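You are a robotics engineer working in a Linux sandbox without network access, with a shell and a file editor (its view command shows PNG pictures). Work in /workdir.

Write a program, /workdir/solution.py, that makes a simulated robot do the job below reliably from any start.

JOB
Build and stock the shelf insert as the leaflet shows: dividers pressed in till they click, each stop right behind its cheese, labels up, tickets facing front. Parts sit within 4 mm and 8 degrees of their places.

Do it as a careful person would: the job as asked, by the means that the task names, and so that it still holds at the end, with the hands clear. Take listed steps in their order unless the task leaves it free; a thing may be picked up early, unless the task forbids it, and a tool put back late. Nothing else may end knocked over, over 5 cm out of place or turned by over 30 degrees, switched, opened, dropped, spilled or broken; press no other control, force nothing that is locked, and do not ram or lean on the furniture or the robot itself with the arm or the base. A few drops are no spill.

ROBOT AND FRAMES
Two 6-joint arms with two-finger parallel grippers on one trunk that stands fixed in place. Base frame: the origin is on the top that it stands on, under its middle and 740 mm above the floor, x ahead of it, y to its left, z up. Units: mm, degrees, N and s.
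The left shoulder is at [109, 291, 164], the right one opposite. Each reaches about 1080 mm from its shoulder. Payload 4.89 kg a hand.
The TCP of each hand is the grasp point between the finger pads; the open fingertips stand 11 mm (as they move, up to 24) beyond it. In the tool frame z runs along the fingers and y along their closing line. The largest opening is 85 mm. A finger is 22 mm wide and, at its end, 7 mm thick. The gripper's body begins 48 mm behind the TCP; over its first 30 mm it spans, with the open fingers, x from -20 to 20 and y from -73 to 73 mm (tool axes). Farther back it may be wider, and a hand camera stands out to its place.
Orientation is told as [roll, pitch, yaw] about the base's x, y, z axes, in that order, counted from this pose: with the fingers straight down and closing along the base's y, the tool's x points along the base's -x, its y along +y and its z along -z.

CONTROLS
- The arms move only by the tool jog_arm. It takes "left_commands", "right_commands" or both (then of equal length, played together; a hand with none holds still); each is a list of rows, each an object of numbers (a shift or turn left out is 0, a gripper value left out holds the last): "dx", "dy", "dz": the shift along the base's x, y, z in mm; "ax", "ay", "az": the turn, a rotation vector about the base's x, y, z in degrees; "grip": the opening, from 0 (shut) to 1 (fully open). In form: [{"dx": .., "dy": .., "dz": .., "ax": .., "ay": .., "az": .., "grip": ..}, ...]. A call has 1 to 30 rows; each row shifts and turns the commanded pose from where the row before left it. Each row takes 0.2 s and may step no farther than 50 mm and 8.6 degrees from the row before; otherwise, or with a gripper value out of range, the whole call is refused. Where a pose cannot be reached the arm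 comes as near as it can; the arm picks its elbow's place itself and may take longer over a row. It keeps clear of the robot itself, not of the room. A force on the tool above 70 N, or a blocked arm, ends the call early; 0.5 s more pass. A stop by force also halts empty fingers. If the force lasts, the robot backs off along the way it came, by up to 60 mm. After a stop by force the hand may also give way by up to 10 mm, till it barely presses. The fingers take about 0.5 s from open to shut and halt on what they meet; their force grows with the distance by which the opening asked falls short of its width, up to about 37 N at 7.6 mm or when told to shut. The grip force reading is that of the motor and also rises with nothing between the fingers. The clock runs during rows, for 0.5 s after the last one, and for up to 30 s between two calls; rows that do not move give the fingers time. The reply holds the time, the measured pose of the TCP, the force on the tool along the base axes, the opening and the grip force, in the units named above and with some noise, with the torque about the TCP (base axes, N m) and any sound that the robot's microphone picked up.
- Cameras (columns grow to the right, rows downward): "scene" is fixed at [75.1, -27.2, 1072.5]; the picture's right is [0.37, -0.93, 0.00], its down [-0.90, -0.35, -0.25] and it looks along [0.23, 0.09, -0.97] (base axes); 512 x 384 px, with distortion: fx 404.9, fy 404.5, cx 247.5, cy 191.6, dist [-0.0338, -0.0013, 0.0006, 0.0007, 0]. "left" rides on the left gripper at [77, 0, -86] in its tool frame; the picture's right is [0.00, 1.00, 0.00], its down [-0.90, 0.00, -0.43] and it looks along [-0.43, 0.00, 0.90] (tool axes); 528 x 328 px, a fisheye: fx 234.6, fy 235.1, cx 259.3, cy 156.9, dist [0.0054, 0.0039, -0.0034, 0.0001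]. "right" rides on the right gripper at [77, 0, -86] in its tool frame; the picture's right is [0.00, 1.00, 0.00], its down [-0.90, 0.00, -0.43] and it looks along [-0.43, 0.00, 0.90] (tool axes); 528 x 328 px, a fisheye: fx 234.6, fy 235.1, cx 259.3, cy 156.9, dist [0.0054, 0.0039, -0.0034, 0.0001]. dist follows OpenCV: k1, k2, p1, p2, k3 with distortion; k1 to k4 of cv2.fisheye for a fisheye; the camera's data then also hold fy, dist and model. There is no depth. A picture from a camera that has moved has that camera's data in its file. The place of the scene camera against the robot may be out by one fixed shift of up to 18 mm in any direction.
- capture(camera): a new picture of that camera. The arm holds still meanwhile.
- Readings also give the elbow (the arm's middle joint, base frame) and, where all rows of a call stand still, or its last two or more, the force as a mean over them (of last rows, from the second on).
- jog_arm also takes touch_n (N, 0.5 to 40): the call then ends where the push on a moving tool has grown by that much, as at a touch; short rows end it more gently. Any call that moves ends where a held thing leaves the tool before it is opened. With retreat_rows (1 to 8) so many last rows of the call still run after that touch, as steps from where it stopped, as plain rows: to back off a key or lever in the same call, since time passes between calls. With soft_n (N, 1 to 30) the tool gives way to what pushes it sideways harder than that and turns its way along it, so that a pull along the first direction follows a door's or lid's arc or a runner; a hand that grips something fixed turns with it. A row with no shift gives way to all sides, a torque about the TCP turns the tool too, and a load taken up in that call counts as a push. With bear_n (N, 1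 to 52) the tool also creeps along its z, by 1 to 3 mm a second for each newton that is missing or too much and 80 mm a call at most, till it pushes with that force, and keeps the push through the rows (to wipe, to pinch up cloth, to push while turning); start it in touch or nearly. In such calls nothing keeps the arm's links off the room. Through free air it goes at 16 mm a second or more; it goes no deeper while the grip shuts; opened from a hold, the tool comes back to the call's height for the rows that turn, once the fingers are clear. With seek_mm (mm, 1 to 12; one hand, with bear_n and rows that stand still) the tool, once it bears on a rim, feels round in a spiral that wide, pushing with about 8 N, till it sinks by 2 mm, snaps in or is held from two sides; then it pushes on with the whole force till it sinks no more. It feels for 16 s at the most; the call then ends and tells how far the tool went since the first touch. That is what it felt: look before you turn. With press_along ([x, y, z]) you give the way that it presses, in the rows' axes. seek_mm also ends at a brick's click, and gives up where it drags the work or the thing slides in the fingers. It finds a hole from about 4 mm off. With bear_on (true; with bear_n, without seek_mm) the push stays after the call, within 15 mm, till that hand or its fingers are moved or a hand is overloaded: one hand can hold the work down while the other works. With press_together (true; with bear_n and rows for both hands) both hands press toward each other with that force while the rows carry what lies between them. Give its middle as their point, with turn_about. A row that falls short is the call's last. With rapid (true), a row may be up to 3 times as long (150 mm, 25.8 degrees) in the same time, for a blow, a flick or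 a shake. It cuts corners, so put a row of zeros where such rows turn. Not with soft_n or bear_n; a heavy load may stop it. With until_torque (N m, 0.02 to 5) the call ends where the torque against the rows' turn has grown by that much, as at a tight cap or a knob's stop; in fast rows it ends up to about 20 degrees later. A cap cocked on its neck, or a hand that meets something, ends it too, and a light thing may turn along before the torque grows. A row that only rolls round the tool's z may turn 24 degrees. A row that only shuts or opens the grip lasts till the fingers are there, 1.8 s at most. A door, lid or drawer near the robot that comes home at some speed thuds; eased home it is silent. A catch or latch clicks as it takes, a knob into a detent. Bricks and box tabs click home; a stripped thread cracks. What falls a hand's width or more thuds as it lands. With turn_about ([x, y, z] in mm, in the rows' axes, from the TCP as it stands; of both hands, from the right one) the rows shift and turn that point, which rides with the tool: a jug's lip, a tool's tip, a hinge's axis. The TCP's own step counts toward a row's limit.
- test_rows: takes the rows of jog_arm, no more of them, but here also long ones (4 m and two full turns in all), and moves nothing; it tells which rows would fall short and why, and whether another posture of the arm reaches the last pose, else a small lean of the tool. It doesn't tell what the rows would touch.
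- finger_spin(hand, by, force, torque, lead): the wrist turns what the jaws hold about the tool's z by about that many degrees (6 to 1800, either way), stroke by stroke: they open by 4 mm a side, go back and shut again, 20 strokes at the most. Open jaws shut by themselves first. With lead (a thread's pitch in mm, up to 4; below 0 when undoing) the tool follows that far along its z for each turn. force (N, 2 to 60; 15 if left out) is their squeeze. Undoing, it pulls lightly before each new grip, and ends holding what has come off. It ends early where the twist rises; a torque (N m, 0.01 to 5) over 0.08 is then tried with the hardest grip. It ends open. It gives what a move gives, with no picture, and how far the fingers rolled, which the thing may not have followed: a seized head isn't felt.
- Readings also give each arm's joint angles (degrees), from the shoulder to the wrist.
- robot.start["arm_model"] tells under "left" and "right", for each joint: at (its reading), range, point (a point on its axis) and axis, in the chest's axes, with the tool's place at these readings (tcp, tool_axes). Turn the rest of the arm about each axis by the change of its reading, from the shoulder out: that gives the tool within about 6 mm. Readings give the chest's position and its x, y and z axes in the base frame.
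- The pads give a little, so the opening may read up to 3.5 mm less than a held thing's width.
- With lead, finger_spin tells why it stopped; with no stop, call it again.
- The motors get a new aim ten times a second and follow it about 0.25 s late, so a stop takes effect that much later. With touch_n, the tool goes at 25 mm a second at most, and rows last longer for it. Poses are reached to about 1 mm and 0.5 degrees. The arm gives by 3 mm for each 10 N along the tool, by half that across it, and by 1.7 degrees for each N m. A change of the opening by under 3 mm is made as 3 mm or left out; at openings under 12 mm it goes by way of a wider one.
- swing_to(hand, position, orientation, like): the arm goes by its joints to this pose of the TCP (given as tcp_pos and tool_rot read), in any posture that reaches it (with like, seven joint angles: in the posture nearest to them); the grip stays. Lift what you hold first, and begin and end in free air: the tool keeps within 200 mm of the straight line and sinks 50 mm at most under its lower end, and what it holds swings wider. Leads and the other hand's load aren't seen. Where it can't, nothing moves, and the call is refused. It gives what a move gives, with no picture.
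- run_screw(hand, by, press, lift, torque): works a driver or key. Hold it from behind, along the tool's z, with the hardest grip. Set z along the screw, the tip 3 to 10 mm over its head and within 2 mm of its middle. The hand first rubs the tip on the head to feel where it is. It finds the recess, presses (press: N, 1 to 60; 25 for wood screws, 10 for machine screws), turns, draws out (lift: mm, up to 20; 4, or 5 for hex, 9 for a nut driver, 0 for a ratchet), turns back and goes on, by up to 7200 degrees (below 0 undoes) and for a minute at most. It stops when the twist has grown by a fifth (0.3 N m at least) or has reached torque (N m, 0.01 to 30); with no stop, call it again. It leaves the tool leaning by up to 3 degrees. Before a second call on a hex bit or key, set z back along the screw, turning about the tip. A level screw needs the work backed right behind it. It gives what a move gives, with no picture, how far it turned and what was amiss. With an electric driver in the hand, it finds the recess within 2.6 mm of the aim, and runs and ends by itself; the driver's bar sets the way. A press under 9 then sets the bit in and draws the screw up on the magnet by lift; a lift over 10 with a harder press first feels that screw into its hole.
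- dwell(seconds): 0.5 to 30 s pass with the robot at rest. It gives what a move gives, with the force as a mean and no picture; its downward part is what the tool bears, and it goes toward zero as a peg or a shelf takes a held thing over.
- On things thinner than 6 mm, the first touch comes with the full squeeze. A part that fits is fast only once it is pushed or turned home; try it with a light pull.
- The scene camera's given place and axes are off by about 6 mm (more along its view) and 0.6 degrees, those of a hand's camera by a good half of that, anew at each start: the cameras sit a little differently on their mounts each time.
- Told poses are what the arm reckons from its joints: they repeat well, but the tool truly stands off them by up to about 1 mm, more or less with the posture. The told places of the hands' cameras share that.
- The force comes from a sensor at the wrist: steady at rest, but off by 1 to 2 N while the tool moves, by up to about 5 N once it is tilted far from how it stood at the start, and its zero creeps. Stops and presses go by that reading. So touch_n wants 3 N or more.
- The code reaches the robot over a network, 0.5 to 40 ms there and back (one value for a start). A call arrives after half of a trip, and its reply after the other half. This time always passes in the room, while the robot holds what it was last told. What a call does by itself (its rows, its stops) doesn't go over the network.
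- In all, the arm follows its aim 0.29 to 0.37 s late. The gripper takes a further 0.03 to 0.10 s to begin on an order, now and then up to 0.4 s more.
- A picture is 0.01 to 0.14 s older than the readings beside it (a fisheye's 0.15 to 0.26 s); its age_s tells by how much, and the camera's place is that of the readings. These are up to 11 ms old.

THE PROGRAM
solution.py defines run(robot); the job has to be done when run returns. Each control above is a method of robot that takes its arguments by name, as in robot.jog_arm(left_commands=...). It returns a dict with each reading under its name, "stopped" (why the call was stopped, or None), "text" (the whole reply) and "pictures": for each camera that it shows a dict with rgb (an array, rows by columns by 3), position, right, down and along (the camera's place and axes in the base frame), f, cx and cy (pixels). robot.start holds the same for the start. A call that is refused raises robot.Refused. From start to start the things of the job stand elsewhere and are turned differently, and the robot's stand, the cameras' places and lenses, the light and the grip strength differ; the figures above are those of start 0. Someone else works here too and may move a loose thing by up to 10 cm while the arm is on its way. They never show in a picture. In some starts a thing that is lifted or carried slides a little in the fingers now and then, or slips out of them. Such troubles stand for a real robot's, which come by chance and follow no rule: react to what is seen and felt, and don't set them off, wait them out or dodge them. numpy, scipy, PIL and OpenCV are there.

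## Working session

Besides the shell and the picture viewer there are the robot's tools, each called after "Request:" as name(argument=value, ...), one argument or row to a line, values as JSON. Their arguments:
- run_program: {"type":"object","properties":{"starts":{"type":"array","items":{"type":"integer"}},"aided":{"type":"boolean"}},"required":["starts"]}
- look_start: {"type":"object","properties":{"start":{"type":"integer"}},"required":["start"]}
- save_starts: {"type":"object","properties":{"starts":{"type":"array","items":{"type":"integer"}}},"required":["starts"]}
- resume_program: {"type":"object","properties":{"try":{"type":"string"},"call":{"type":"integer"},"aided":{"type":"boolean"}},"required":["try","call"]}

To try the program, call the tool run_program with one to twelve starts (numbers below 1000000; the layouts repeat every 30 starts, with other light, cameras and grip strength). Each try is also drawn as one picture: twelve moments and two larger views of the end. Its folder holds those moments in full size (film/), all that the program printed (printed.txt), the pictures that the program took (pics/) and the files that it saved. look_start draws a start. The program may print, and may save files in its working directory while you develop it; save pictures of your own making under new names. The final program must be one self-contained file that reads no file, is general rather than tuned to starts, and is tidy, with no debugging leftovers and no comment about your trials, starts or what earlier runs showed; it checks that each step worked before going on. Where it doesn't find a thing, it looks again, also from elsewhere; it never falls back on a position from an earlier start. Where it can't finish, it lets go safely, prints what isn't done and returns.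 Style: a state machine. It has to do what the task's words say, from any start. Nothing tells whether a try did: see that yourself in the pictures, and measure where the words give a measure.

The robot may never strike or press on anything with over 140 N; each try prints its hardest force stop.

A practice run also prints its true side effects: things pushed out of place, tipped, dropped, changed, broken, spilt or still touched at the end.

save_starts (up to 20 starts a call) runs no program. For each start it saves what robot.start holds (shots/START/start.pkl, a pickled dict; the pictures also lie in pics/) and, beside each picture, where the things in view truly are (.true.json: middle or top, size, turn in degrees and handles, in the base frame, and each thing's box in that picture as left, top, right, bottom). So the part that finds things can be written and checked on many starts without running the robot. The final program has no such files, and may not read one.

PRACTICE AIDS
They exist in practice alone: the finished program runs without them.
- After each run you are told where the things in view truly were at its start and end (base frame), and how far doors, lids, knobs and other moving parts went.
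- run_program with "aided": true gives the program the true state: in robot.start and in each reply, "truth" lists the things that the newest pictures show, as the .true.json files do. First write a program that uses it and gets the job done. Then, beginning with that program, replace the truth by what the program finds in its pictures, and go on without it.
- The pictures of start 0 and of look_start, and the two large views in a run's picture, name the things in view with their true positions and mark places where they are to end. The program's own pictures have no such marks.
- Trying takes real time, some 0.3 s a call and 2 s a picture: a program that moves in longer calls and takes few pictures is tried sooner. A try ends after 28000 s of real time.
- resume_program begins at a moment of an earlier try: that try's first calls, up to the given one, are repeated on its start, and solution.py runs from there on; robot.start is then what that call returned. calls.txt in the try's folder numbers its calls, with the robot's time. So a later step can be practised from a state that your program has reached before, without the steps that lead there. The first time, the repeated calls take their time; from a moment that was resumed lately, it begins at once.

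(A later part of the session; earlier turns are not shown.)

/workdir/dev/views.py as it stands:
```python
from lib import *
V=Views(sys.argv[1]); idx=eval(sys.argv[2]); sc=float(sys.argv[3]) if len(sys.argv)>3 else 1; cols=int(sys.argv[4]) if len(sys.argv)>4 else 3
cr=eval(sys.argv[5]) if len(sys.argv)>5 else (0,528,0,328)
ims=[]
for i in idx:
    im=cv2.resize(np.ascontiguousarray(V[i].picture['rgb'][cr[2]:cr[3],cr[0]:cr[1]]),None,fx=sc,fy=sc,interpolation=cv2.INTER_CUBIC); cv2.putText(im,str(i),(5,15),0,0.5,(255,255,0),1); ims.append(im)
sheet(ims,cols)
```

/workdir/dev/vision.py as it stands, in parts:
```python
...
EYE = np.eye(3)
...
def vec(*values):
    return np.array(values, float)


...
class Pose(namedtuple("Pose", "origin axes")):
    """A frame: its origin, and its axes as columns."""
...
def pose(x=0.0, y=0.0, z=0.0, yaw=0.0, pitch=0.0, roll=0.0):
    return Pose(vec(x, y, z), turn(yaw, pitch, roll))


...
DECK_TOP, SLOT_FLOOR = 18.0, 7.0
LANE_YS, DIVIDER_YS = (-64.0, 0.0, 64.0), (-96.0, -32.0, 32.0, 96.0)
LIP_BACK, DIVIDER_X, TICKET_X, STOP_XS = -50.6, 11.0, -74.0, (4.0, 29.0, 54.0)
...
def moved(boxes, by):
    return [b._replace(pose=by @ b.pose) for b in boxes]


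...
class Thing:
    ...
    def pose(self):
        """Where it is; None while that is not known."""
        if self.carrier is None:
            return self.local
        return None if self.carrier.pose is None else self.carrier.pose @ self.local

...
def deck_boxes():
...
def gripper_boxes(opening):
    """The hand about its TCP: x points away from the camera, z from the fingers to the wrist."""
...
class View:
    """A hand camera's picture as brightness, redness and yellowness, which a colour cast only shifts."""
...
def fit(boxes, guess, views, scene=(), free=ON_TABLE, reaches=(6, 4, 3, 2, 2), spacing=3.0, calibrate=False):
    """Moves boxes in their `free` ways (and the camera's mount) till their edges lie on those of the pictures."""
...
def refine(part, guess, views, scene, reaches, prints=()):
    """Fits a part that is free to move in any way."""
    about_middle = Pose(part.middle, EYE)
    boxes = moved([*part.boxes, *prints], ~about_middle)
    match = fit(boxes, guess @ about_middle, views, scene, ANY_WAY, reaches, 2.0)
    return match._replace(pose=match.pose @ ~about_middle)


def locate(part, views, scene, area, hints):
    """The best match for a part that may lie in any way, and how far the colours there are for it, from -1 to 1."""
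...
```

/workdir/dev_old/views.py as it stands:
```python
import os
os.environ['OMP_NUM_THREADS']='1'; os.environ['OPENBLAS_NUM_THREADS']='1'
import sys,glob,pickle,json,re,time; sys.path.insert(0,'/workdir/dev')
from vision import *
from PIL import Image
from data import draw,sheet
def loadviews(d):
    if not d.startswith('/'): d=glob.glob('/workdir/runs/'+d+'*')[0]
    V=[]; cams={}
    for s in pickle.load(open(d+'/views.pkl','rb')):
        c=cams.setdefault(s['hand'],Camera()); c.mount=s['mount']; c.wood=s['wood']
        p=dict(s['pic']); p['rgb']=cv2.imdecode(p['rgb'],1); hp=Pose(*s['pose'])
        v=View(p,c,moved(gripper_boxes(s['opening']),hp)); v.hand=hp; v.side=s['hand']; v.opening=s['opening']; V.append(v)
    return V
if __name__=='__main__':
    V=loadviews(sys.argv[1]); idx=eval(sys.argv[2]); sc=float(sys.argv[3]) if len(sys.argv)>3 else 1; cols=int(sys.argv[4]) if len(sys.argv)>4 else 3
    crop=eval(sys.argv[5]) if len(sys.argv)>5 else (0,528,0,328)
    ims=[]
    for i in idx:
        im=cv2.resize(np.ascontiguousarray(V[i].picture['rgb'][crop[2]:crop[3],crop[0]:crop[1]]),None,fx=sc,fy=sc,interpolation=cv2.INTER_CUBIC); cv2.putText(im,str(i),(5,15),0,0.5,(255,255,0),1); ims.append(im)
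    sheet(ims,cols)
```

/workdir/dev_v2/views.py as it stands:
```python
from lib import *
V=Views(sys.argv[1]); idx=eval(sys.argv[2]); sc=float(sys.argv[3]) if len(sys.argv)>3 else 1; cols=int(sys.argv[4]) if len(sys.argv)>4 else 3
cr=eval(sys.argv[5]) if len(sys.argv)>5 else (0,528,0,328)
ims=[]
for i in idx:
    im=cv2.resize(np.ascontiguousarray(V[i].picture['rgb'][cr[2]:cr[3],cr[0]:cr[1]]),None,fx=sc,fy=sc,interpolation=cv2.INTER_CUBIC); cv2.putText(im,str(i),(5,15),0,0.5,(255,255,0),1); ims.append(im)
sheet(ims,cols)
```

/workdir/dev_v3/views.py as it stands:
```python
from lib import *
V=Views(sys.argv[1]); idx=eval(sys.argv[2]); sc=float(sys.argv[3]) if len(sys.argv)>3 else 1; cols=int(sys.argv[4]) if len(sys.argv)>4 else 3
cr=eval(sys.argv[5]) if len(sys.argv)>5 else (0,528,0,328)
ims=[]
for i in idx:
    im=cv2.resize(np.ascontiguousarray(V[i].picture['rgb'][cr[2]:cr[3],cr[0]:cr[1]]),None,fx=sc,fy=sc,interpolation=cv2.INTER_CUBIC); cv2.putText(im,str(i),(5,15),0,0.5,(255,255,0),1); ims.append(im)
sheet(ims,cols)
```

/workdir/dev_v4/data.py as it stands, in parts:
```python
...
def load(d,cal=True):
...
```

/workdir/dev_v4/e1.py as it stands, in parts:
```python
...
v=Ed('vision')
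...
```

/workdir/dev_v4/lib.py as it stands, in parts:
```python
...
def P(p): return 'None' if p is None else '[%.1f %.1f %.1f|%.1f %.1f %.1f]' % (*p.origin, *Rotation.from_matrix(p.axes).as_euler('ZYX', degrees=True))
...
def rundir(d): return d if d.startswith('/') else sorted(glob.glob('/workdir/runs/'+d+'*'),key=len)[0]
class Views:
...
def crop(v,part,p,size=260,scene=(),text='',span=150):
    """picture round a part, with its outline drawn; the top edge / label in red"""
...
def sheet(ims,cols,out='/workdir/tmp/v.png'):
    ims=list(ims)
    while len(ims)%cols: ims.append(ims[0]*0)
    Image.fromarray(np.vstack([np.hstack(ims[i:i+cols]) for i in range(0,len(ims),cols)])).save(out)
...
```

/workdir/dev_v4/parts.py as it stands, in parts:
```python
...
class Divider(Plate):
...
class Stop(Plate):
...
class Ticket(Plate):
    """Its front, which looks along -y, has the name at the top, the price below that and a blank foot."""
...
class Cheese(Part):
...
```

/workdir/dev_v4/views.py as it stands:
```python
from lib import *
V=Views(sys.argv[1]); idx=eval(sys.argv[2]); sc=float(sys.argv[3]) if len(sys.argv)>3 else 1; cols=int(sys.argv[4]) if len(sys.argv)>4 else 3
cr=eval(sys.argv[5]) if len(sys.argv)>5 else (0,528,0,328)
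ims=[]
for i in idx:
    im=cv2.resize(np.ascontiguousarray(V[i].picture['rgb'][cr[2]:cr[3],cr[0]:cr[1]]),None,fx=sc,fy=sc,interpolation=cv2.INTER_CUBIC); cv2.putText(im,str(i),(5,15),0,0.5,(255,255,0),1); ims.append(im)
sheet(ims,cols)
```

View /workdir/runs/022_start57/film.png

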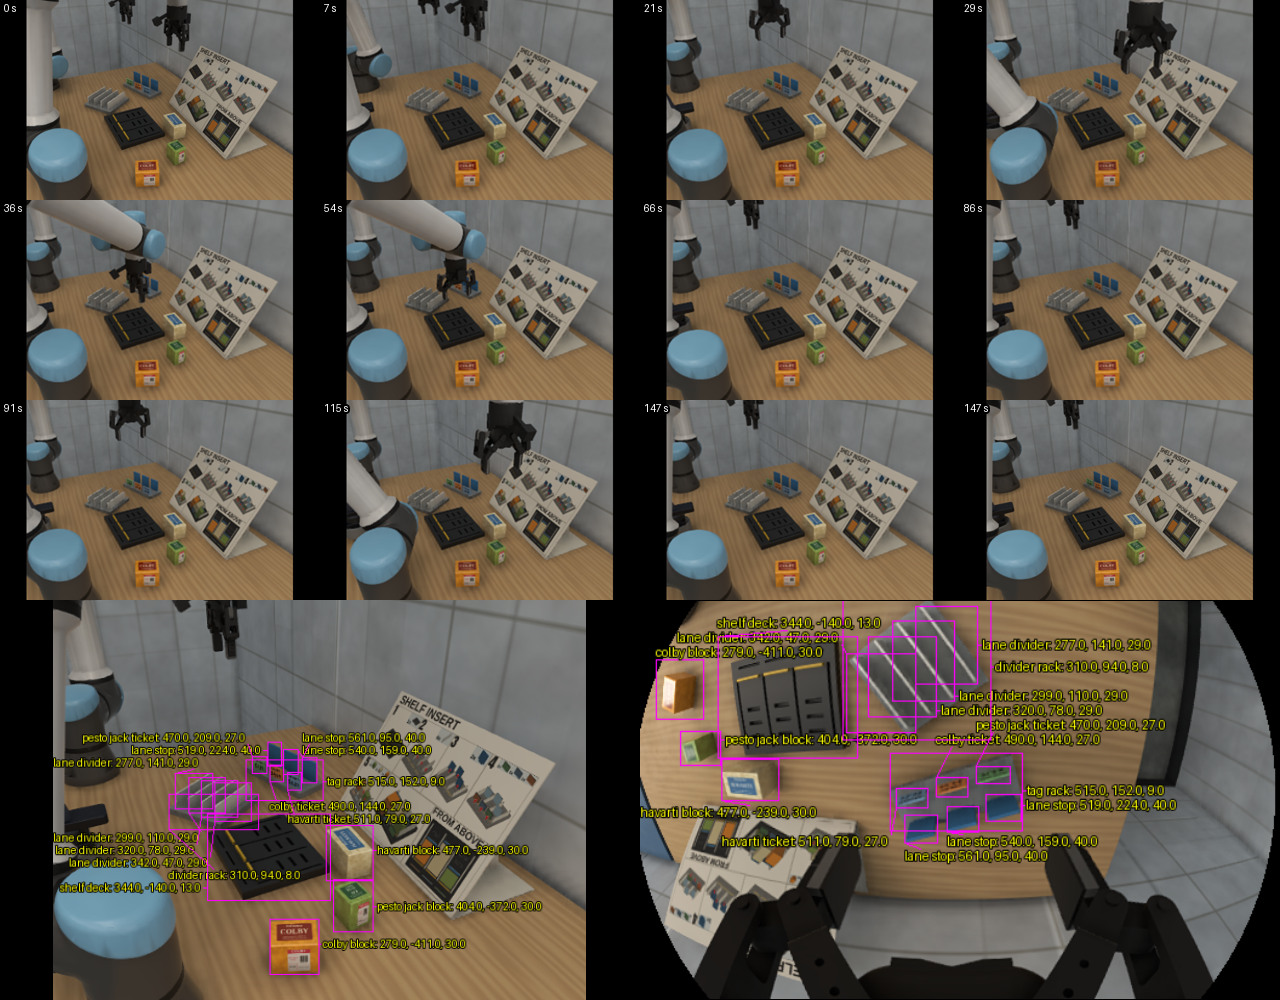

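Request:
run_program(
  starts=[57,64],
  aided=false,
)

```text
start 57: the program ran to its end; ended at 147 s after 64 calls; force stops 0; side effects: none; picture: runs/023_start57/film.png
truly, at the start (base frame, mm): lane stop middle [519.0, 224.0, 40.0], turned -72.0 degrees; colby ticket middle [490.0, 144.0, 27.0], turned -72.0 degrees; colby block middle [279.0, -411.0, 30.0], turned -23.0 degrees; lane stop middle [540.0, 159.0, 40.0], turned -72.0 degrees; havarti ticket middle [511.0, 79.0, 27.0], turned -72.0 degrees; havarti block middle [477.0, -239.0, 30.0], turned 86.0 degrees; lane stop middle [561.0, 95.0, 40.0], turned -72.0 degrees; pesto jack ticket middle [470.0, 209.0, 27.0], turned -72.0 degrees; pesto jack block middle [404.0, -372.0, 30.0], turned 3.0 degrees; lane divider middle [277.0, 141.0, 29.0], turned -55.0 degrees; lane divider middle [299.0, 110.0, 29.0], turned -55.0 degrees; lane divider middle [320.0, 78.0, 29.0], turned -55.0 degrees; lane divider middle [342.0, 47.0, 29.0], turned -55.0 degrees; shelf insert leaflet middle [658.0, -249.0, 133.0], turned -93.0 degrees; shelf deck middle [344.0, -140.0, 13.0], turned -90.0 degrees; tag rack middle [515.0, 152.0, 9.0], turned -72.0 degrees
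truly, at the end (base frame, mm): lane stop middle [519.0, 224.0, 40.0], turned -72.0 degrees; colby ticket middle [490.0, 144.0, 27.0], turned -72.0 degrees; colby block middle [279.0, -411.0, 30.0], turned -23.0 degrees; lane stop middle [540.0, 159.0, 40.0], turned -72.0 degrees; havarti ticket middle [511.0, 79.0, 27.0], turned -72.0 degrees; havarti block middle [477.0, -239.0, 30.0], turned 86.0 degrees; lane stop middle [561.0, 95.0, 40.0], turned -72.0 degrees; pesto jack ticket middle [470.0, 209.0, 27.0], turned -72.0 degrees; pesto jack block middle [404.0, -372.0, 30.0], turned 3.0 degrees; lane divider middle [277.0, 141.0, 29.0], turned -55.0 degrees; lane divider middle [299.0, 110.0, 29.0], turned -55.0 degrees; lane divider middle [320.0, 78.0, 29.0], turned -55.0 degrees; lane divider middle [342.0, 47.0, 29.0], turned -55.0 degrees; divider rack middle [310.0, 94.0, 8.0], turned -55.0 degrees; tag rack middle [515.0, 152.0, 9.0], turned -72.0 degrees; shelf deck middle [344.0, -140.0, 13.0], turned -90.0 degrees
Stopped: not found: leaflet, divider rack, pesto, havarti, colby
Not done: divider, divider, divider, divider, stop, stop, stop, pesto ticket, havarti ticket, colby ticket, pesto, havarti, colby

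start 64: the program ran to its end; ended at 704 s after 410 calls; force stops 0; side effects: none; picture: runs/023_start64/film.png
truly, at the start (base frame, mm): lane stop middle [528.0, 150.0, 40.0], turned -120.0 degrees; colby ticket middle [449.0, 117.0, 27.0], turned -120.0 degrees; colby block middle [193.0, -280.0, 30.0], turned 178.0 degrees; lane stop middle [494.0, 91.0, 40.0], turned -120.0 degrees; havarti ticket middle [415.0, 58.0, 27.0], turned -120.0 degrees; havarti block middle [516.0, -98.0, 30.0], turned -78.0 degrees; lane stop middle [460.0, 32.0, 40.0], turned -120.0 degrees; pesto jack ticket middle [483.0, 176.0, 27.0], turned -120.0 degrees; pesto jack block middle [483.0, -312.0, 30.0], turned -33.0 degrees; lane divider middle [257.0, 187.0, 29.0], turned -81.0 degrees; lane divider middle [263.0, 149.0, 29.0], turned -81.0 degrees; lane divider middle [269.0, 112.0, 29.0], turned -81.0 degrees; lane divider middle [275.0, 74.0, 29.0], turned -81.0 degrees; shelf insert leaflet middle [674.0, -210.0, 133.0], turned -90.0 degrees; shelf deck middle [344.0, -140.0, 13.0], turned -90.0 degrees; tag rack middle [471.0, 104.0, 9.0], turned -120.0 degrees
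truly, at the end (base frame, mm): lane stop middle [373.0, -76.0, 41.0], turned -90.0 degrees; colby ticket middle [270.0, -77.0, 28.0], turned -90.0 degrees; colby block middle [333.0, -76.0, 48.0], turned -180.0 degrees; lane stop middle [398.0, -140.0, 41.0], turned -90.0 degrees; havarti ticket middle [270.0, -140.0, 28.0], turned -90.0 degrees; havarti block middle [345.0, -140.0, 48.0], turned 0.0 degrees; lane stop middle [348.0, -204.0, 41.0], turned -90.0 degrees; pesto jack ticket middle [270.0, -204.0, 28.0], turned -90.0 degrees; pesto jack block middle [319.0, -205.0, 48.0], turned -1.0 degrees; lane divider middle [355.0, -44.0, 30.0], turned -90.0 degrees; lane divider middle [355.0, -108.0, 30.0], turned -90.0 degrees; lane divider middle [355.0, -172.0, 30.0], turned -90.0 degrees; lane divider middle [355.0, -236.0, 30.0], turned -90.0 degrees; shelf deck middle [344.0, -140.0, 13.0], turned -90.0 degrees; shelf insert leaflet middle [674.0, -210.0, 133.0], turned -90.0 degrees; tag rack middle [469.0, 105.0, 9.0], turned -120.0 degrees
The shelf insert is built and stocked.
```

```bash
cd /workdir; grep -v "^   " runs/023_start57/log.txt | cut -c1-150; echo; grep -h "^calibrate" runs/02[01]_*/log.txt runs/023_start64/log.txt | cut -c1-150 | head -40; python3 dev/views.py 023_start57 "[0,1,2,3,4,5,6,7,8]" 0.8 3
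```

```text
## clear  cpu 0
## survey  cpu 0
spot deck [346.0 -140.8 0.0|-0.2 0.0 0.0] 0.76 3795
calibrate [343.8 -139.6 0.0|0.1 0.0 0.0] 0.9166358735658344 [ 1.26  1.74 -1.68 -0.01  0.17 -0.39]
spot leaflet [31.5 -404.0 0.0|35.2 0.0 0.0] 0.08 609
spot divider rack [555.4 133.7 0.0|107.9 0.0 0.0] 0.23 1726
spot tag rack [514.6 151.8 0.0|17.7 0.0 0.0] 0.66 2119
spot pesto [479.7 -256.4 0.0|72.3 0.0 0.0] 0.08 409
spot havarti [528.5 132.5 0.0|70.2 0.0 0.0] 0.14 503
spot colby [566.5 -158.8 0.0|86.9 0.0 0.0] 0.04 481
spot leaflet [365.4 -598.8 0.0|1.7 0.0 0.0] 0.06 1599
spot divider rack [541.0 -246.1 0.0|93.9 0.0 0.0] 0.05 3666
spot pesto [480.8 -254.0 0.0|77.2 0.0 0.0] 0.07 1124
spot havarti [546.4 74.2 0.0|65.8 0.0 0.0] 0.14 1159
spot colby [758.7 -508.6 0.0|86.8 0.0 0.0] 0.06 501
spot leaflet [365.4 -598.9 0.0|1.6 0.0 0.0] 0.06 1598
spot divider rack [-52.9 -699.2 0.0|58.9 0.0 0.0] 0.07 326
spot pesto [482.2 -223.6 0.0|99.2 0.0 0.0] 0.08 1130
spot havarti [546.3 73.1 0.0|66.2 0.0 0.0] 0.13 1147
spot colby [666.1 -252.7 0.0|150.3 0.0 0.0] 0.05 1140
spot leaflet [747.5 -700.4 0.0|-32.5 0.0 0.0] 0.04 705
spot divider rack [-57.6 -697.4 0.0|58.3 0.0 0.0] 0.06 341
spot pesto [482.3 -223.6 0.0|100.4 0.0 0.0] 0.08 1132
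spot havarti [544.3 69.5 0.0|66.4 0.0 0.0] 0.11 1152
spot colby [767.9 -570.2 0.0|127.5 0.0 0.0] 0.05 544
## stow  cpu 78

calibrate [344.4 -140.1 0.0|0.0 0.0 0.0] 0.9658859806315232 [-0.2   0.08 -3.73  0.05  0.56 -0.18]
calibrate [344.4 -140.6 0.0|-0.3 0.0 0.0] 0.9674976934517904 [ 1.73 -3.75  2.57 -0.37 -0.16  0.07]
calibrate [294.4 -90.0 0.0|0.1 0.0 0.0] 0.9441557914219301 [ 2.85 -1.64 -1.18 -0.15  0.29 -0.02]
calibrate [294.0 -89.3 0.0|-0.1 0.0 0.0] 0.9805529948049654 [ -0.9    4.47 -10.26  -0.06   0.08  -0.22]
calibrate [244.1 -139.7 0.0|-0.0 0.0 0.0] 0.9479444584823927 [ 1.06  1.19  1.93 -0.42  0.16 -0.29]
calibrate [244.0 -139.7 0.0|-0.0 0.0 0.0] 0.9746460867337834 [ 1.05 -1.15  0.16 -0.57  0.03 -0.05]
calibrate [344.0 -139.8 0.0|0.0 0.0 0.0] 0.9558238033720419 [-0.55  0.54 -5.58 -0.17  0.01  0.35]
calibrate [344.7 -139.3 0.0|-0.1 0.0 0.0] 0.9893385988126782 [ -0.29   0.02 -10.36  -0.01   0.38   0.31]
calibrate [344.3 -140.2 0.0|0.0 0.0 0.0] 0.9674839686997637 [ 2.34 -1.21  4.75 -0.21  0.24  0.17]
calibrate [344.2 -139.9 0.0|0.0 0.0 0.0] 0.9828669836157101 [ 0.18  0.43  3.06 -0.07  0.25 -0.25]
calibrate [344.2 -40.0 0.0|0.0 0.0 0.0] 0.9539036530019297 [-0.61 -1.37  5.81 -0.35 -0.18 -0.18]
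calibrate [344.0 -40.0 0.0|0.0 0.0 0.0] 0.9866150994651269 [ 0.3  -1.46  0.06 -0.23  0.1  -0.02]
calibrate [343.7 -39.6 0.0|0.1 0.0 0.0] 0.9677342936142669 [ 2.44 -2.13  1.46 -0.28  0.17 -0.08]
calibrate [343.7 -40.0 0.0|0.1 0.0 0.0] 0.9890851123373141 [ 3.54 -0.14  4.14  0.05  0.65 -0.07]
calibrate [344.3 -140.3 0.0|-0.1 0.0 0.0] 0.9614617903945223 [ 1.28 -2.18 -3.88 -0.33 -0.3   0.17]
calibrate [343.8 -140.0 0.0|0.0 0.0 0.0] 0.9781663846874101 [ 1.47  0.13 -1.98 -0.03  0.44 -0.05]
calibrate [343.8 -140.0 0.0|0.0 0.0 0.0] 0.9588699601112891 [-0.82  0.7  -2.05  0.31  0.17 -0.42]
calibrate [344.0 -139.9 0.0|0.0 0.0 0.0] 0.9880521730029659 [-0.72 -1.43 -4.18 -0.2   0.13 -0.45]
calibrate [344.3 -140.0 0.0|0.0 0.0 0.0] 0.9656777595895373 [-0.33 -0.39 -3.6  -0.04  0.6  -0.19]
calibrate [344.4 -140.6 0.0|-0.1 0.0 0.0] 0.9781486240351451 [ 1.11 -3.87  2.43 -0.41  0.03 -0.09]
calibrate [344.2 -140.3 0.0|-0.0 0.0 0.0] 0.9628686398352302 [ 1.16 -5.09 -6.6  -0.09  0.36  0.05]
calibrate [343.9 -140.2 0.0|-0.0 0.0 0.0] 0.9764032298635573 [-2.09  2.04  0.89 -0.49  0.14 -0.38]
calibrate [343.9 -40.6 0.0|0.0 0.0 0.0] 0.9454148941452588 [ 2.71 -4.32  0.89 -0.14  0.35 -0.1 ]
calibrate [344.0 -40.5 0.0|-0.1 0.0 0.0] 0.9886770161544509 [ 2.19 -1.84 -5.86  0.02  0.15  0.45]
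calibrate [344.0 -89.6 0.0|0.1 0.0 0.0] 0.9711237334329283 [ 2.31 -2.96  1.1   0.01  0.25  0.53]
calibrate [343.9 -90.0 0.0|-0.1 0.0 0.0] 0.9831882363173083 [-1.6   0.17 -0.7   0.01  0.22  0.26]
calibrate [344.1 -40.1 0.0|-0.0 0.0 0.0] 0.9281505060342218 [ 4.1  -1.64 -5.35  0.11 -0.01  0.15]
calibrate [344.0 -40.3 0.0|0.0 0.0 0.0] 0.9836118675615658 [ 2.28 -0.1   4.93 -0.22  0.2  -0.05]
calibrate [343.8 -140.2 0.0|0.0 0.0 0.0] 0.9714864817648332 [ 2.74  0.47  1.13 -0.08 -0.08 -0.06]
calibrate [343.9 -140.9 0.0|-0.0 0.0 0.0] 0.9859936723019532 [ 0.35  2.09 -3.43 -0.36  0.37 -0.13]
```

View /workdir/tmp/v.png

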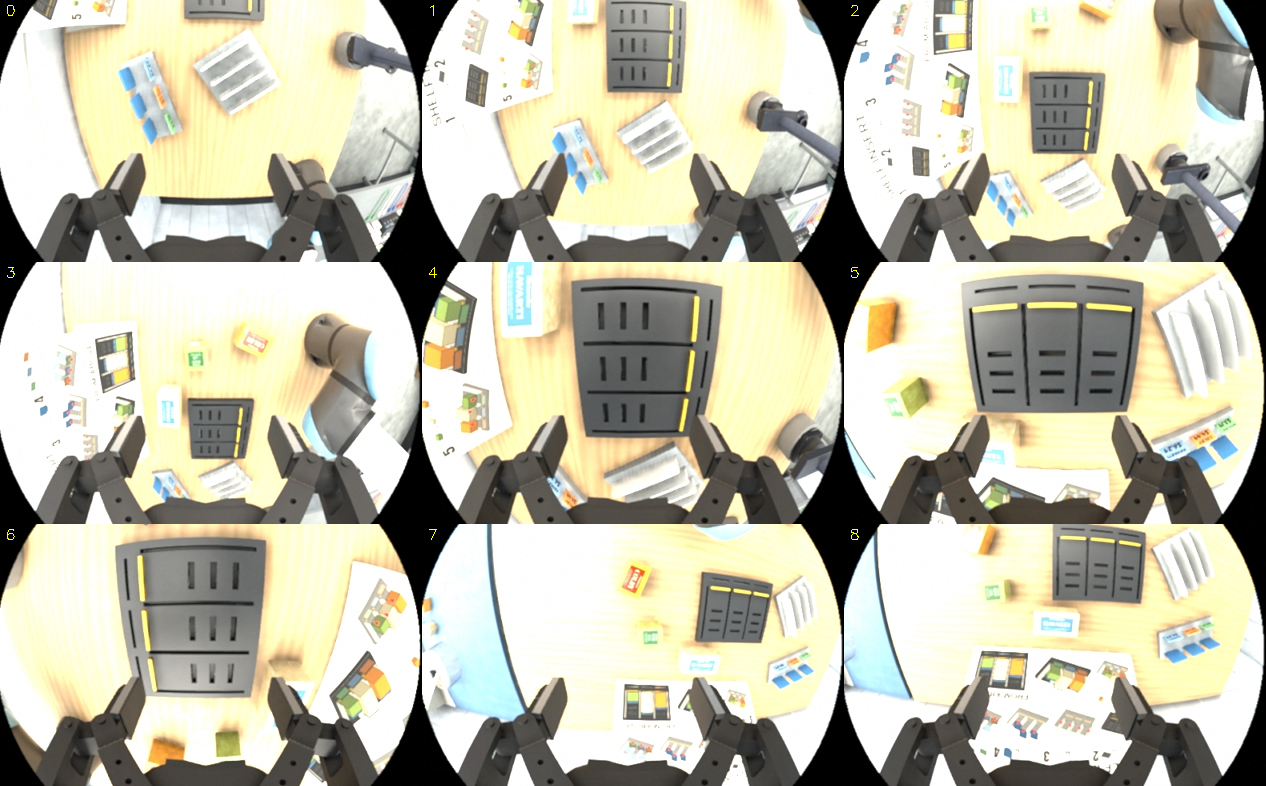

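```bash
cd /workdir; python3 - <<'E'
import glob,cv2,numpy as np,os
rows=[]
seen={}
for d in sorted(glob.glob('runs/*_start*'))+sorted(glob.glob('shots/*')):
    n=int(d.split('start')[-1].split('/')[-1].split('_')[0])
    fs=[d+'/pics/000_%s.png'%c for c in ('scene','left','right')]
    if n in seen or not all(map(os.path.exists,fs)): continue
    seen[n]=d
    o=[]
    for f in fs:
        im=cv2.imread(f); h,w=im.shape[:2]; c=im[:h*2//3,w//5:w*4//5]
        o.append((int(np.percentile(c.max(2),60)),int(100*(c.max(2)>=253).mean())))
    rows.append((n,o))
print(' '.join('%d:%s'%(n,'/'.join('%d%s'%(a,'(%d%%)'%b if b>3 else '') for a,b in o)) for n,o in sorted(rows)))
ims=[cv2.resize(cv2.imread('runs/022_start57/pics/000_%s.png'%c),(420,280)) for c in ('scene','left','right')]
cv2.imwrite('tmp/v.png',np.hstack(ims))
E
cat runs/022_start57/pics/011_right.json
```

```text
0:113/163/175 1:139/163/188 2:127/144/155 3:115/132/129 4:148/181/191 5:188/142/126 6:128/153/161 7:121/177/166 8:119/123/124 9:111/120/114 10:141/137/150 11:111/126/149 12:152/151/160 13:148/148/180 14:120/160/137 15:143/125/125 16:112/143/124 17:102/99/125 18:119/145/151 19:121/146/142 20:123/130/132 21:111/127/174 22:136/166/176 23:140/126/153 24:140/154/143 25:133/172/161 26:130/126/170 27:122/114/144 28:161/130/144 29:137/155/151 30:132/134/169 31:120/133/165 32:120/126/146 33:129/133/119 34:124/141/158 35:122/136/131 36:127/166/163 37:140/150/145 38:129/141/155 39:133/136/130 40:128/128/162 41:144/154/152 42:118/143/149 43:148/150/145 44:142/150/150 45:116/119/128 46:129/154/167 47:112/133/133 48:132/125/158 49:119/132/147 50:134/154/171 51:125/156/148 52:117/153/237(13%) 53:136/129/142 54:117/149/154 55:119/151/185 57:108/156/255(71%) 58:125/131/143 59:117/140/122 60:108/126/132 61:105/134/142 64:159/173/195
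{"position": [380.5, 23.9, 436.4], "right": [-1.0, 0.0018, -0.0013], "down": [0.0012, 0.9044, 0.4267], "along": [0.0019, 0.4267, -0.9044], "f": 234.6, "cx": 259.3, "cy": 156.9, "fy": 235.1, "dist": [0.0054, 0.0039, -0.0034, 0.0001], "model": "fisheye", "age_s": 0.16}
```

View /workdir/tmp/v.png

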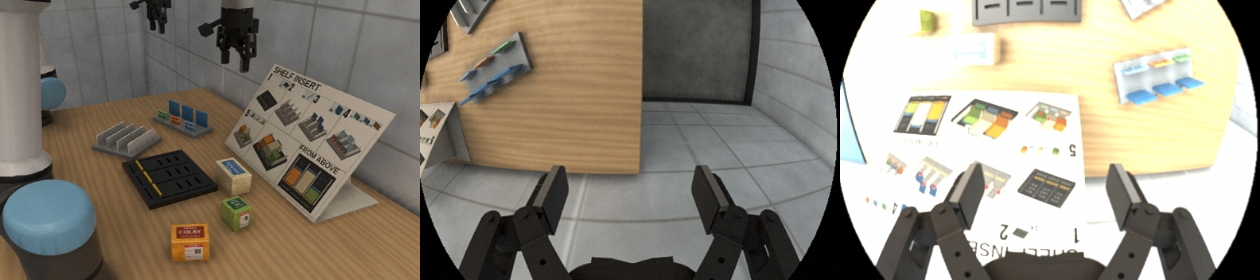

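Request:
save_starts(
  starts=[1000,1001,1002,1003,1004,1005,1006,1007,1008,1009,1010,1011,1012,1013,1014,1015,1016,1017,1018,1019],
)

```text
shots/1000: start.pkl, pics/000_scene.true.json, pics/000_right.true.json, pics/000_left.true.json
shots/1001: start.pkl, pics/000_scene.true.json, pics/000_right.true.json, pics/000_left.true.json
shots/1002: start.pkl, pics/000_scene.true.json, pics/000_right.true.json, pics/000_left.true.json
shots/1003: start.pkl, pics/000_scene.true.json, pics/000_right.true.json, pics/000_left.true.json
shots/1004: start.pkl, pics/000_scene.true.json, pics/000_right.true.json, pics/000_left.true.json
shots/1005: start.pkl, pics/000_scene.true.json, pics/000_right.true.json, pics/000_left.true.json
shots/1006: start.pkl, pics/000_scene.true.json, pics/000_right.true.json, pics/000_left.true.json
shots/1007: start.pkl, pics/000_scene.true.json, pics/000_right.true.json, pics/000_left.true.json
shots/1008: start.pkl, pics/000_scene.true.json, pics/000_right.true.json, pics/000_left.true.json
shots/1009: start.pkl, pics/000_scene.true.json, pics/000_right.true.json, pics/000_left.true.json
shots/1010: start.pkl, pics/000_scene.true.json, pics/000_right.true.json, pics/000_left.true.json
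shots/1011: start.pkl, pics/000_scene.true.json, pics/000_right.true.json, pics/000_left.true.json
shots/1012: start.pkl, pics/000_scene.true.json, pics/000_right.true.json, pics/000_left.true.json
shots/1013: start.pkl, pics/000_scene.true.json, pics/000_right.true.json, pics/000_left.true.json
shots/1014: start.pkl, pics/000_scene.true.json, pics/000_right.true.json, pics/000_left.true.json
shots/1015: start.pkl, pics/000_scene.true.json, pics/000_right.true.json, pics/000_left.true.json
shots/1016: start.pkl, pics/000_scene.true.json, pics/000_right.true.json, pics/000_left.true.json
shots/1017: start.pkl, pics/000_scene.true.json, pics/000_right.true.json, pics/000_left.true.json
shots/1018: start.pkl, pics/000_scene.true.json, pics/000_right.true.json, pics/000_left.true.json
shots/1019: start.pkl, pics/000_scene.true.json, pics/000_right.true.json, pics/000_left.true.json
```

Request:
save_starts(
  starts=[1020,1021,1022,1023,1024,1025,1026,1027,1028,1029,1030,1031,1032,1033,1034,1035,1036,1037,1038,1039],
)

```text
shots/1020: start.pkl, pics/000_scene.true.json, pics/000_right.true.json, pics/000_left.true.json
shots/1021: start.pkl, pics/000_scene.true.json, pics/000_right.true.json, pics/000_left.true.json
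shots/1022: start.pkl, pics/000_scene.true.json, pics/000_right.true.json, pics/000_left.true.json
shots/1023: start.pkl, pics/000_scene.true.json, pics/000_right.true.json, pics/000_left.true.json
shots/1024: start.pkl, pics/000_scene.true.json, pics/000_right.true.json, pics/000_left.true.json
shots/1025: start.pkl, pics/000_scene.true.json, pics/000_right.true.json, pics/000_left.true.json
shots/1026: start.pkl, pics/000_scene.true.json, pics/000_right.true.json, pics/000_left.true.json
shots/1027: start.pkl, pics/000_scene.true.json, pics/000_right.true.json, pics/000_left.true.json
shots/1028: start.pkl, pics/000_scene.true.json, pics/000_right.true.json, pics/000_left.true.json
shots/1029: start.pkl, pics/000_scene.true.json, pics/000_right.true.json, pics/000_left.true.json
shots/1030: start.pkl, pics/000_scene.true.json, pics/000_right.true.json, pics/000_left.true.json
shots/1031: start.pkl, pics/000_scene.true.json, pics/000_right.true.json, pics/000_left.true.json
shots/1032: start.pkl, pics/000_scene.true.json, pics/000_right.true.json, pics/000_left.true.json
shots/1033: start.pkl, pics/000_scene.true.json, pics/000_right.true.json, pics/000_left.true.json
shots/1034: start.pkl, pics/000_scene.true.json, pics/000_right.true.json, pics/000_left.true.json
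shots/1035: start.pkl, pics/000_scene.true.json, pics/000_right.true.json, pics/000_left.true.json
shots/1036: start.pkl, pics/000_scene.true.json, pics/000_right.true.json, pics/000_left.true.json
shots/1037: start.pkl, pics/000_scene.true.json, pics/000_right.true.json, pics/000_left.true.json
shots/1038: start.pkl, pics/000_scene.true.json, pics/000_right.true.json, pics/000_left.true.json
shots/1039: start.pkl, pics/000_scene.true.json, pics/000_right.true.json, pics/000_left.true.json
```

Request:
save_starts(
  starts=[1040,1041,1042,1043,1044,1045,1046,1047,1048,1049,1050,1051,1052,1053,1054,1055,1056,1057,1058,1059],
)

```text
shots/1040: start.pkl, pics/000_scene.true.json, pics/000_right.true.json, pics/000_left.true.json
shots/1041: start.pkl, pics/000_scene.true.json, pics/000_right.true.json, pics/000_left.true.json
shots/1042: start.pkl, pics/000_scene.true.json, pics/000_right.true.json, pics/000_left.true.json
shots/1043: start.pkl, pics/000_scene.true.json, pics/000_right.true.json, pics/000_left.true.json
shots/1044: start.pkl, pics/000_scene.true.json, pics/000_right.true.json, pics/000_left.true.json
shots/1045: start.pkl, pics/000_scene.true.json, pics/000_right.true.json, pics/000_left.true.json
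shots/1046: start.pkl, pics/000_scene.true.json, pics/000_right.true.json, pics/000_left.true.json
shots/1047: start.pkl, pics/000_scene.true.json, pics/000_right.true.json, pics/000_left.true.json
shots/1048: start.pkl, pics/000_scene.true.json, pics/000_right.true.json, pics/000_left.true.json
shots/1049: start.pkl, pics/000_scene.true.json, pics/000_right.true.json, pics/000_left.true.json
shots/1050: start.pkl, pics/000_scene.true.json, pics/000_right.true.json, pics/000_left.true.json
shots/1051: start.pkl, pics/000_scene.true.json, pics/000_right.true.json, pics/000_left.true.json
shots/1052: start.pkl, pics/000_scene.true.json, pics/000_right.true.json, pics/000_left.true.json
shots/1053: start.pkl, pics/000_scene.true.json, pics/000_right.true.json, pics/000_left.true.json
shots/1054: start.pkl, pics/000_scene.true.json, pics/000_right.true.json, pics/000_left.true.json
shots/1055: start.pkl, pics/000_scene.true.json, pics/000_right.true.json, pics/000_left.true.json
shots/1056: start.pkl, pics/000_scene.true.json, pics/000_right.true.json, pics/000_left.true.json
shots/1057: start.pkl, pics/000_scene.true.json, pics/000_right.true.json, pics/000_left.true.json
shots/1058: start.pkl, pics/000_scene.true.json, pics/000_right.true.json, pics/000_left.true.json
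shots/1059: start.pkl, pics/000_scene.true.json, pics/000_right.true.json, pics/000_left.true.json
```

```bash
cd /workdir; cat > dev/expo.py <<'E'
import glob,cv2,numpy as np,os,sys
lo,hi=int(sys.argv[1]),int(sys.argv[2]); rows=[]
for d in sorted(glob.glob('/workdir/shots/*')):
    n=int(d.split('/')[-1])
    if not lo<=n<=hi: continue
    o=[]
    for c in ('scene','left','right'):
        im=cv2.imread(d+'/pics/000_%s.png'%c); h,w=im.shape[:2]; c=im[:h*2//3,w//5:w*4//5]
        o.append((int(np.percentile(c.max(2),60)),int(100*(c.max(2)>=253).mean())))
    rows.append((n,o))
print(' '.join('%d(%d):%s'%(n,n%30,'/'.join('%d%s'%(a,'(%d%%)'%b if b>1 else '') for a,b in o)) for n,o in sorted(rows)))
E
python3 dev/expo.py 1000 1059
```

```text
1000(10):134/150/176 1001(11):112/112/143 1002(12):114/150/126 1003(13):123/135/133 1004(14):150/137/148 1005(15):150/92/131 1006(16):119/152/125 1007(17):152/123/166 1008(18):116/140/152 1009(19):142/164/217(9%) 1010(20):159/148/170 1011(21):143/155/137 1012(22):120/153/152 1013(23):152/169/158 1014(24):132/126/129 1015(25):153/145/167 1016(26):106/118/185 1017(27):114/137/130 1018(28):120/138/130 1019(29):123/153/138 1020(0):118/121/141 1021(1):127/116/110 1022(2):157/245(31%)/174 1023(3):140/137/166 1024(4):140/162/152 1025(5):139/161/168 1026(6):125/138/138 1027(7):147/169/170 1028(8):164/140/172 1029(9):117/122/113 1030(10):117/146/151 1031(11):134/136/153 1032(12):110/122/140 1033(13):120/112/145 1034(14):123/113/151 1035(15):141/127/131 1036(16):113/158/159 1037(17):91/110/140 1038(18):112/145/154 1039(19):129/130/167 1040(20):118/163/131 1041(21):115/126/141 1042(22):122/134/169 1043(23):140/162/139 1044(24):119/144/164 1045(25):154/139/160 1046(26):112/140/151 1047(27):105/125/109 1048(28):123/118/146 1049(29):135/136/118 1050(0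):134/115/150 1051(1):137/146/139 1052(2):142/152/160 1053(3):121/131/143 1054(4):114/126/122 1055(5):143/130/176 1056(6):131/130/153 1057(7):121/129/136 1058(8):166/156/180 1059(9):120/153/164
```

```bash
cd /workdir
python3 - <<'E'
import glob,json,os
fs=sorted(glob.glob('/workdir/runs/022_start64/pics/*.json'),key=lambda f:int(os.path.basename(f).split('_')[0]))
print(len(fs))
for f in fs[72:150]:
    j=json.load(open(f)); print(os.path.basename(f)[:-5].replace('_right','R').replace('_left','L'),[round(x) for x in j['position']],end='; ')
E
awk 'NR>=385 && NR<=520{printf "%s:%s ", $1, substr($4,1,1)}' runs/022_start64/calls.txt
```

```text
183
406L [255, -76, 242]; 415L [332, 30, 216]; 418L [296, -178, 216]; 423L [499, -24, 227]; 425L [500, -24, 193]; 433L [267, -140, 250]; 440L [344, -34, 216]; 443L [307, -241, 216]; 448L [486, -155, 220]; 452L [358, 1, 221]; 455L [203, -126, 221]; 458L [330, -282, 221]; 463L [265, -140, 249]; 465L [267, -141, 214]; 473L [267, -141, 254]; 480L [344, -33, 215]; 483L [307, -242, 215]; 488L [486, -154, 222]; 491L [360, 1, 222]; 495L [203, -125, 221]; 498L [330, -283, 221]; 503L [266, -141, 248]; 505L [267, -141, 214]; 512L [267, -140, 254]; 520L [343, -34, 216]; 523L [307, -241, 216]; 528L [486, -155, 220]; 531L [358, 1, 220]; 534L [203, -126, 222]; 537L [329, -282, 221]; 543L [265, -140, 249]; 545L [268, -140, 215]; 552L [266, -140, 254]; 559L [344, -34, 216]; 562L [308, -242, 216]; 568L [486, -155, 220]; 571L [359, 1, 220]; 574L [203, -125, 220]; 577L [330, -283, 220]; 582L [264, -139, 250]; 584L [266, -140, 215]; 591L [268, -140, 254]; 599L [344, -34, 216]; 602L [308, -241, 216]; 607L [486, -156, 220]; 610L [360, 1, 221]; 613L [203, -126, 221]; 616L [328, -282, 221]; 622L [265, -139, 248]; 624L [268, -139, 215]; 631L [267, -140, 254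]; 638L [344, -34, 216]; 641L [308, -241, 216]; 646L [486, -155, 220]; 650L [360, 0, 221]; 653L [203, -126, 221]; 656L [330, -283, 221]; 661L [265, -140, 249]; 663L [268, -140, 215]; 670L [268, -140, 254]; 677L [344, -34, 216]; 681L [308, -241, 217]; 686L [486, -155, 220]; 689L [359, 0, 220]; 692L [203, -126, 220]; 695L [329, -283, 220]; 700L [265, -140, 250]; 702L [267, -140, 214]; 709L [267, -140, 254]; 717L [344, -33, 216]; 720L [308, -241, 216]; 725L [486, -155, 219]; 728L [360, 1, 220]; 731L [204, -126, 220]; 734L [330, -282, 220]; 739L [264, -140, 248]; 741L [268, -141, 214]; 749L [267, -140, 255]; 385:j 386:j 387:j 388:j 389:c 390:j 391:j 392:j 393:j 394:t 395:j 396:c 397:t 398:j 399:c 400:j 401:t 402:j 403:j 404:c 405:t 406:j 407:c 408:t 409:j 410:c 411:t 412:j 413:c 414:t 415:j 416:j 417:j 418:c 419:j 420:c 421:j 422:j 423:j 424:j 425:j 426:j 427:c 428:j 429:j 430:j 431:j 432:t 433:j 434:c 435:t 436:j 437:c 438:j 439:t 440:j 441:j 442:c 443:t 444:j 445:c 446:t 447:j 448:c 449:t 450:j 451:c 452:t 453:j 454:j 455:j 456:c 457:j 458:c 459:j 460:j 461:j 462:j 463:j 464:j 465:c 466:j 467:j 468:j 469:j 470:t 471:j 472:c 473:t 474:j 475:c 476:j 477:t 478:j 479:j 480:c 481:t 482:j 483:c 484:t 485:j 486:c 487:t 488:j 489:c 490:t 491:j 492:j 493:j 494:c 495:j 496:c 497:j 498:j 499:j 500:j 501:j 502:j 503:c 504:j 505:j 506:j 507:j 508:t 509:j 510:c 511:t 512:j 513:c 514:j 515:t 516:j 517:j 518:c 519:t 520:j 
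```

View /workdir/runs/022_start64/film.png

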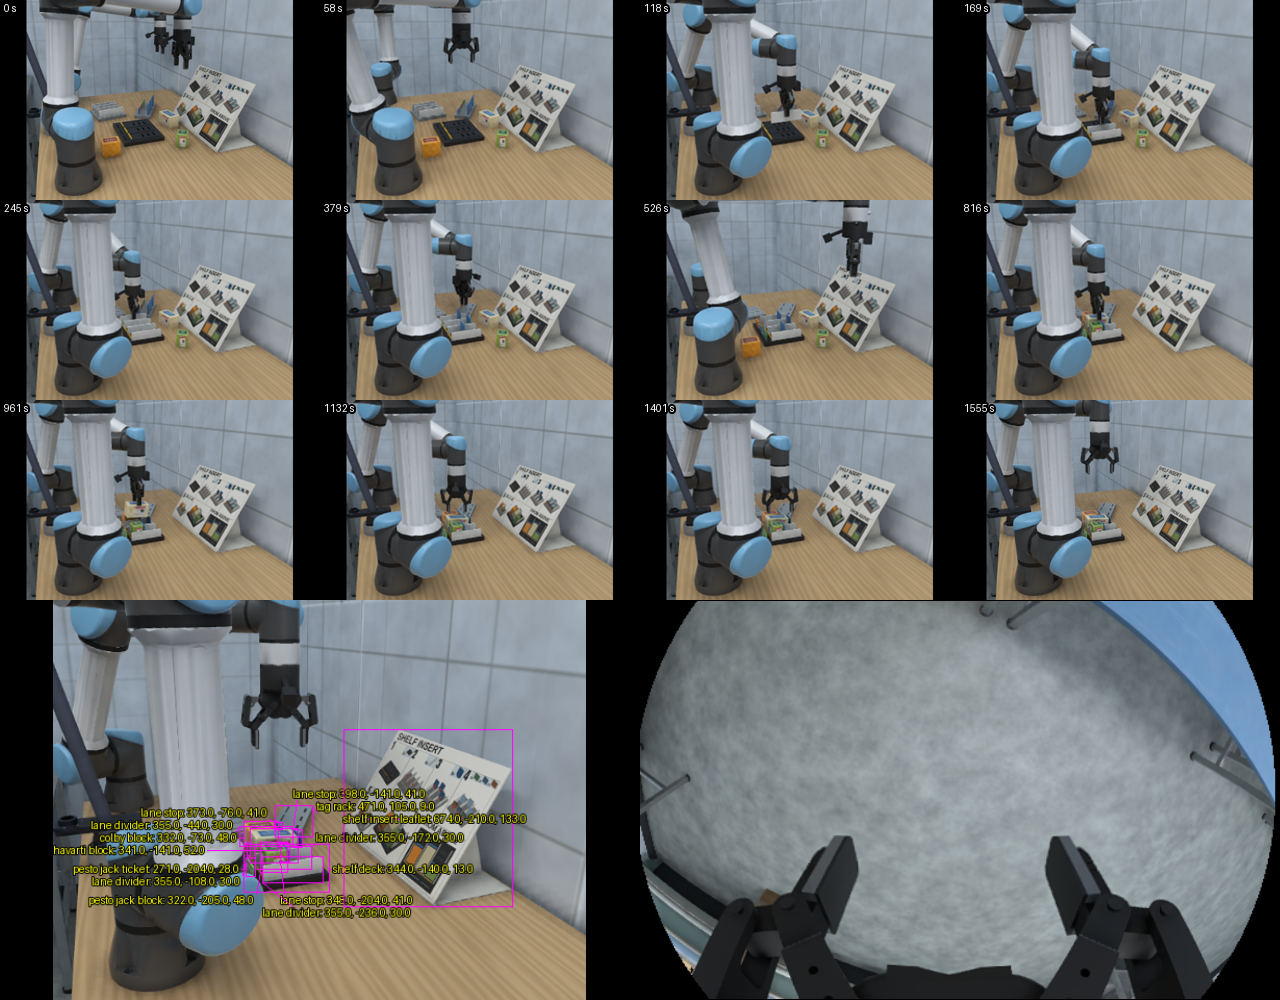

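```bash
cd /workdir/dev; cat >> lib.py <<'E'
def picview(run,name,cam,opening=85.0):
    """a View from a clean run's saved picture"""
    f=rundir(run)+'/pics/'+name; p=json.load(open(f+'.json')); p['rgb']=np.array(Image.open(f+'.png').convert('RGB')); p['position']=np.array(p['position'])
    A=np.array([p['right'],p['down'],p['along']]).T; T=np.array([[0,1,0],[-0.9044,0,-0.4267],[-0.4267,0,0.9044]]).T
    R=A@T.T; tcp=p['position']-R@vec(77,0,-86); hp=Pose(tcp,Rotation.from_matrix(R@np.diag([-1,1,-1.])).as_matrix())
    v=View(p,cam,moved(gripper_boxes(opening),hp)); v.hand=hp; return v
def built(deck,skip=()):
    """boxes of the finished insert"""
    B=deck_boxes()
    for y in DIVIDER_YS: B+=moved(Divider().boxes,pose(DIVIDER_X,y,SLOT_FLOOR))
    for n,y,x in (('pesto',-64,4),('havarti',0,54),('colby',64,29)):
        B+=moved(Stop().boxes,pose(x,y,SLOT_FLOOR,-90))+moved(Ticket(n).boxes,pose(TICKET_X,y,SLOT_FLOOR,-90))
        if n not in skip: B+=moved(Cheese(n).boxes,pose((LIP_BACK+x-3)/2,y,DECK_TOP))
    return moved(B,deck)
E
cat > t44.py <<'E'
from lib import *
V=Views('023_start64'); cam=[V[i] for i in range(len(V)) if V.S[i]['hand']=='left'][-1].camera
pv=lambda n,o=85:picview('022_start64','%03d_left'%n,cam,o)
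for n in (423,425,433,463,465,473,503,505,512,543,545,552): print(n,P(pv(n).hand))
deck=pose(344.2,-140); sc=built(deck,['havarti']); c=Cheese('havarti'); ims=[]
for ids,app in (((448,452,455,458),(463,465)),((488,491,495,498),(503,505))):
    vs=[pv(n) for n in ids]; tg=deck@pose(0.2,0,18)
    m=refine(c,tg,vs,sc,(6,4,3,2,2)); print('verify',P(m.pose),m.share)
    m,col=locate(c,vs,sc,(tg.origin[:2]-60,tg.origin[:2]+60),[tg@pose(z=6),tg@pose(z=12)]); print('locate',P(m.pose),m.share,col)
    ims+=[crop(v,c,m.pose,300) for v in vs]
    p=m.pose
    for n in app:
        v=pv(n,58); lv=Pose(p.origin,EYE); f=fit(moved(c.boxes,~lv@p),lv,[v],sc); p=f.pose@~lv@p; print('refit',P(p),f.share,f.count)
sheet(ims,4)
E
python3 t44.py; sed -n 414,447p ../runs/022_start64/calls.txt | awk '{printf "%s:%s:%s ", $1,$2,substr($4,1,1)}'
```

```text
423 [515.0 -99.3 141.2|-78.1 -0.1 -0.0]
425 [515.5 -99.4 107.2|-78.1 -0.1 -0.0]
433 [344.4 -141.3 164.0|-0.3 -0.0 -0.3]
463 [343.0 -141.1 163.4|-0.8 -0.6 0.1]
465 [344.5 -141.8 129.2|-0.8 -0.6 0.1]
473 [344.3 -141.5 168.7|-0.3 -0.2 0.0]
503 [343.2 -142.2 162.9|-0.7 -0.4 -0.1]
505 [344.4 -141.9 129.0|-0.7 -0.4 -0.1]
512 [344.3 -140.9 168.4|-0.2 -0.4 -0.0]
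543 [342.6 -141.3 163.1|-1.1 -0.4 -0.1]
545 [345.1 -141.6 129.3|-1.1 -0.4 -0.1]
552 [344.1 -141.0 168.7|-0.6 -0.4 -0.0]
verify [339.7 -141.3 21.9|-0.6 4.8 0.3] 0.8762537844925009
locate [342.2 -141.5 18.0|-0.7 0.0 0.0] 0.8544207976398747 0.933078165124034
refit [344.6 -141.6 18.0|-0.8 0.0 0.0] 0.6878485009122468 223
refit [343.9 -141.5 18.0|-0.6 0.0 0.0] 0.5909568951072911 223
verify [340.6 -141.3 21.9|-0.2 4.7 0.7] 0.8607183227244343
locate [343.0 -141.6 18.0|-0.3 0.0 0.0] 0.8339204992207803 0.9362540802211142
refit [344.5 -142.1 18.0|-0.4 0.0 0.0] 0.6820986678887729 223
refit [344.3 -142.4 18.0|0.1 0.0 0.0] 0.6182795865097158 223
414:715.7:t 415:719.2:j 416:720.5:j 417:721.8:j 418:721.8:c 419:724.3:j 420:724.3:c 421:727.0:j 422:729.1:j 423:730.4:j 424:731.9:j 425:733.2:j 426:734.5:j 427:734.5:c 428:736.2:j 429:741.9:j 430:743.1:j 431:744.4:j 432:744.5:t 433:748.1:j 434:748.2:c 435:748.3:t 436:754.0:j 437:754.0:c 438:756.0:j 439:756.1:t 440:762.8:j 441:765.0:j 442:765.1:c 443:765.1:t 444:768.8:j 445:768.9:c 446:768.9:t 447:772.6:j 
```

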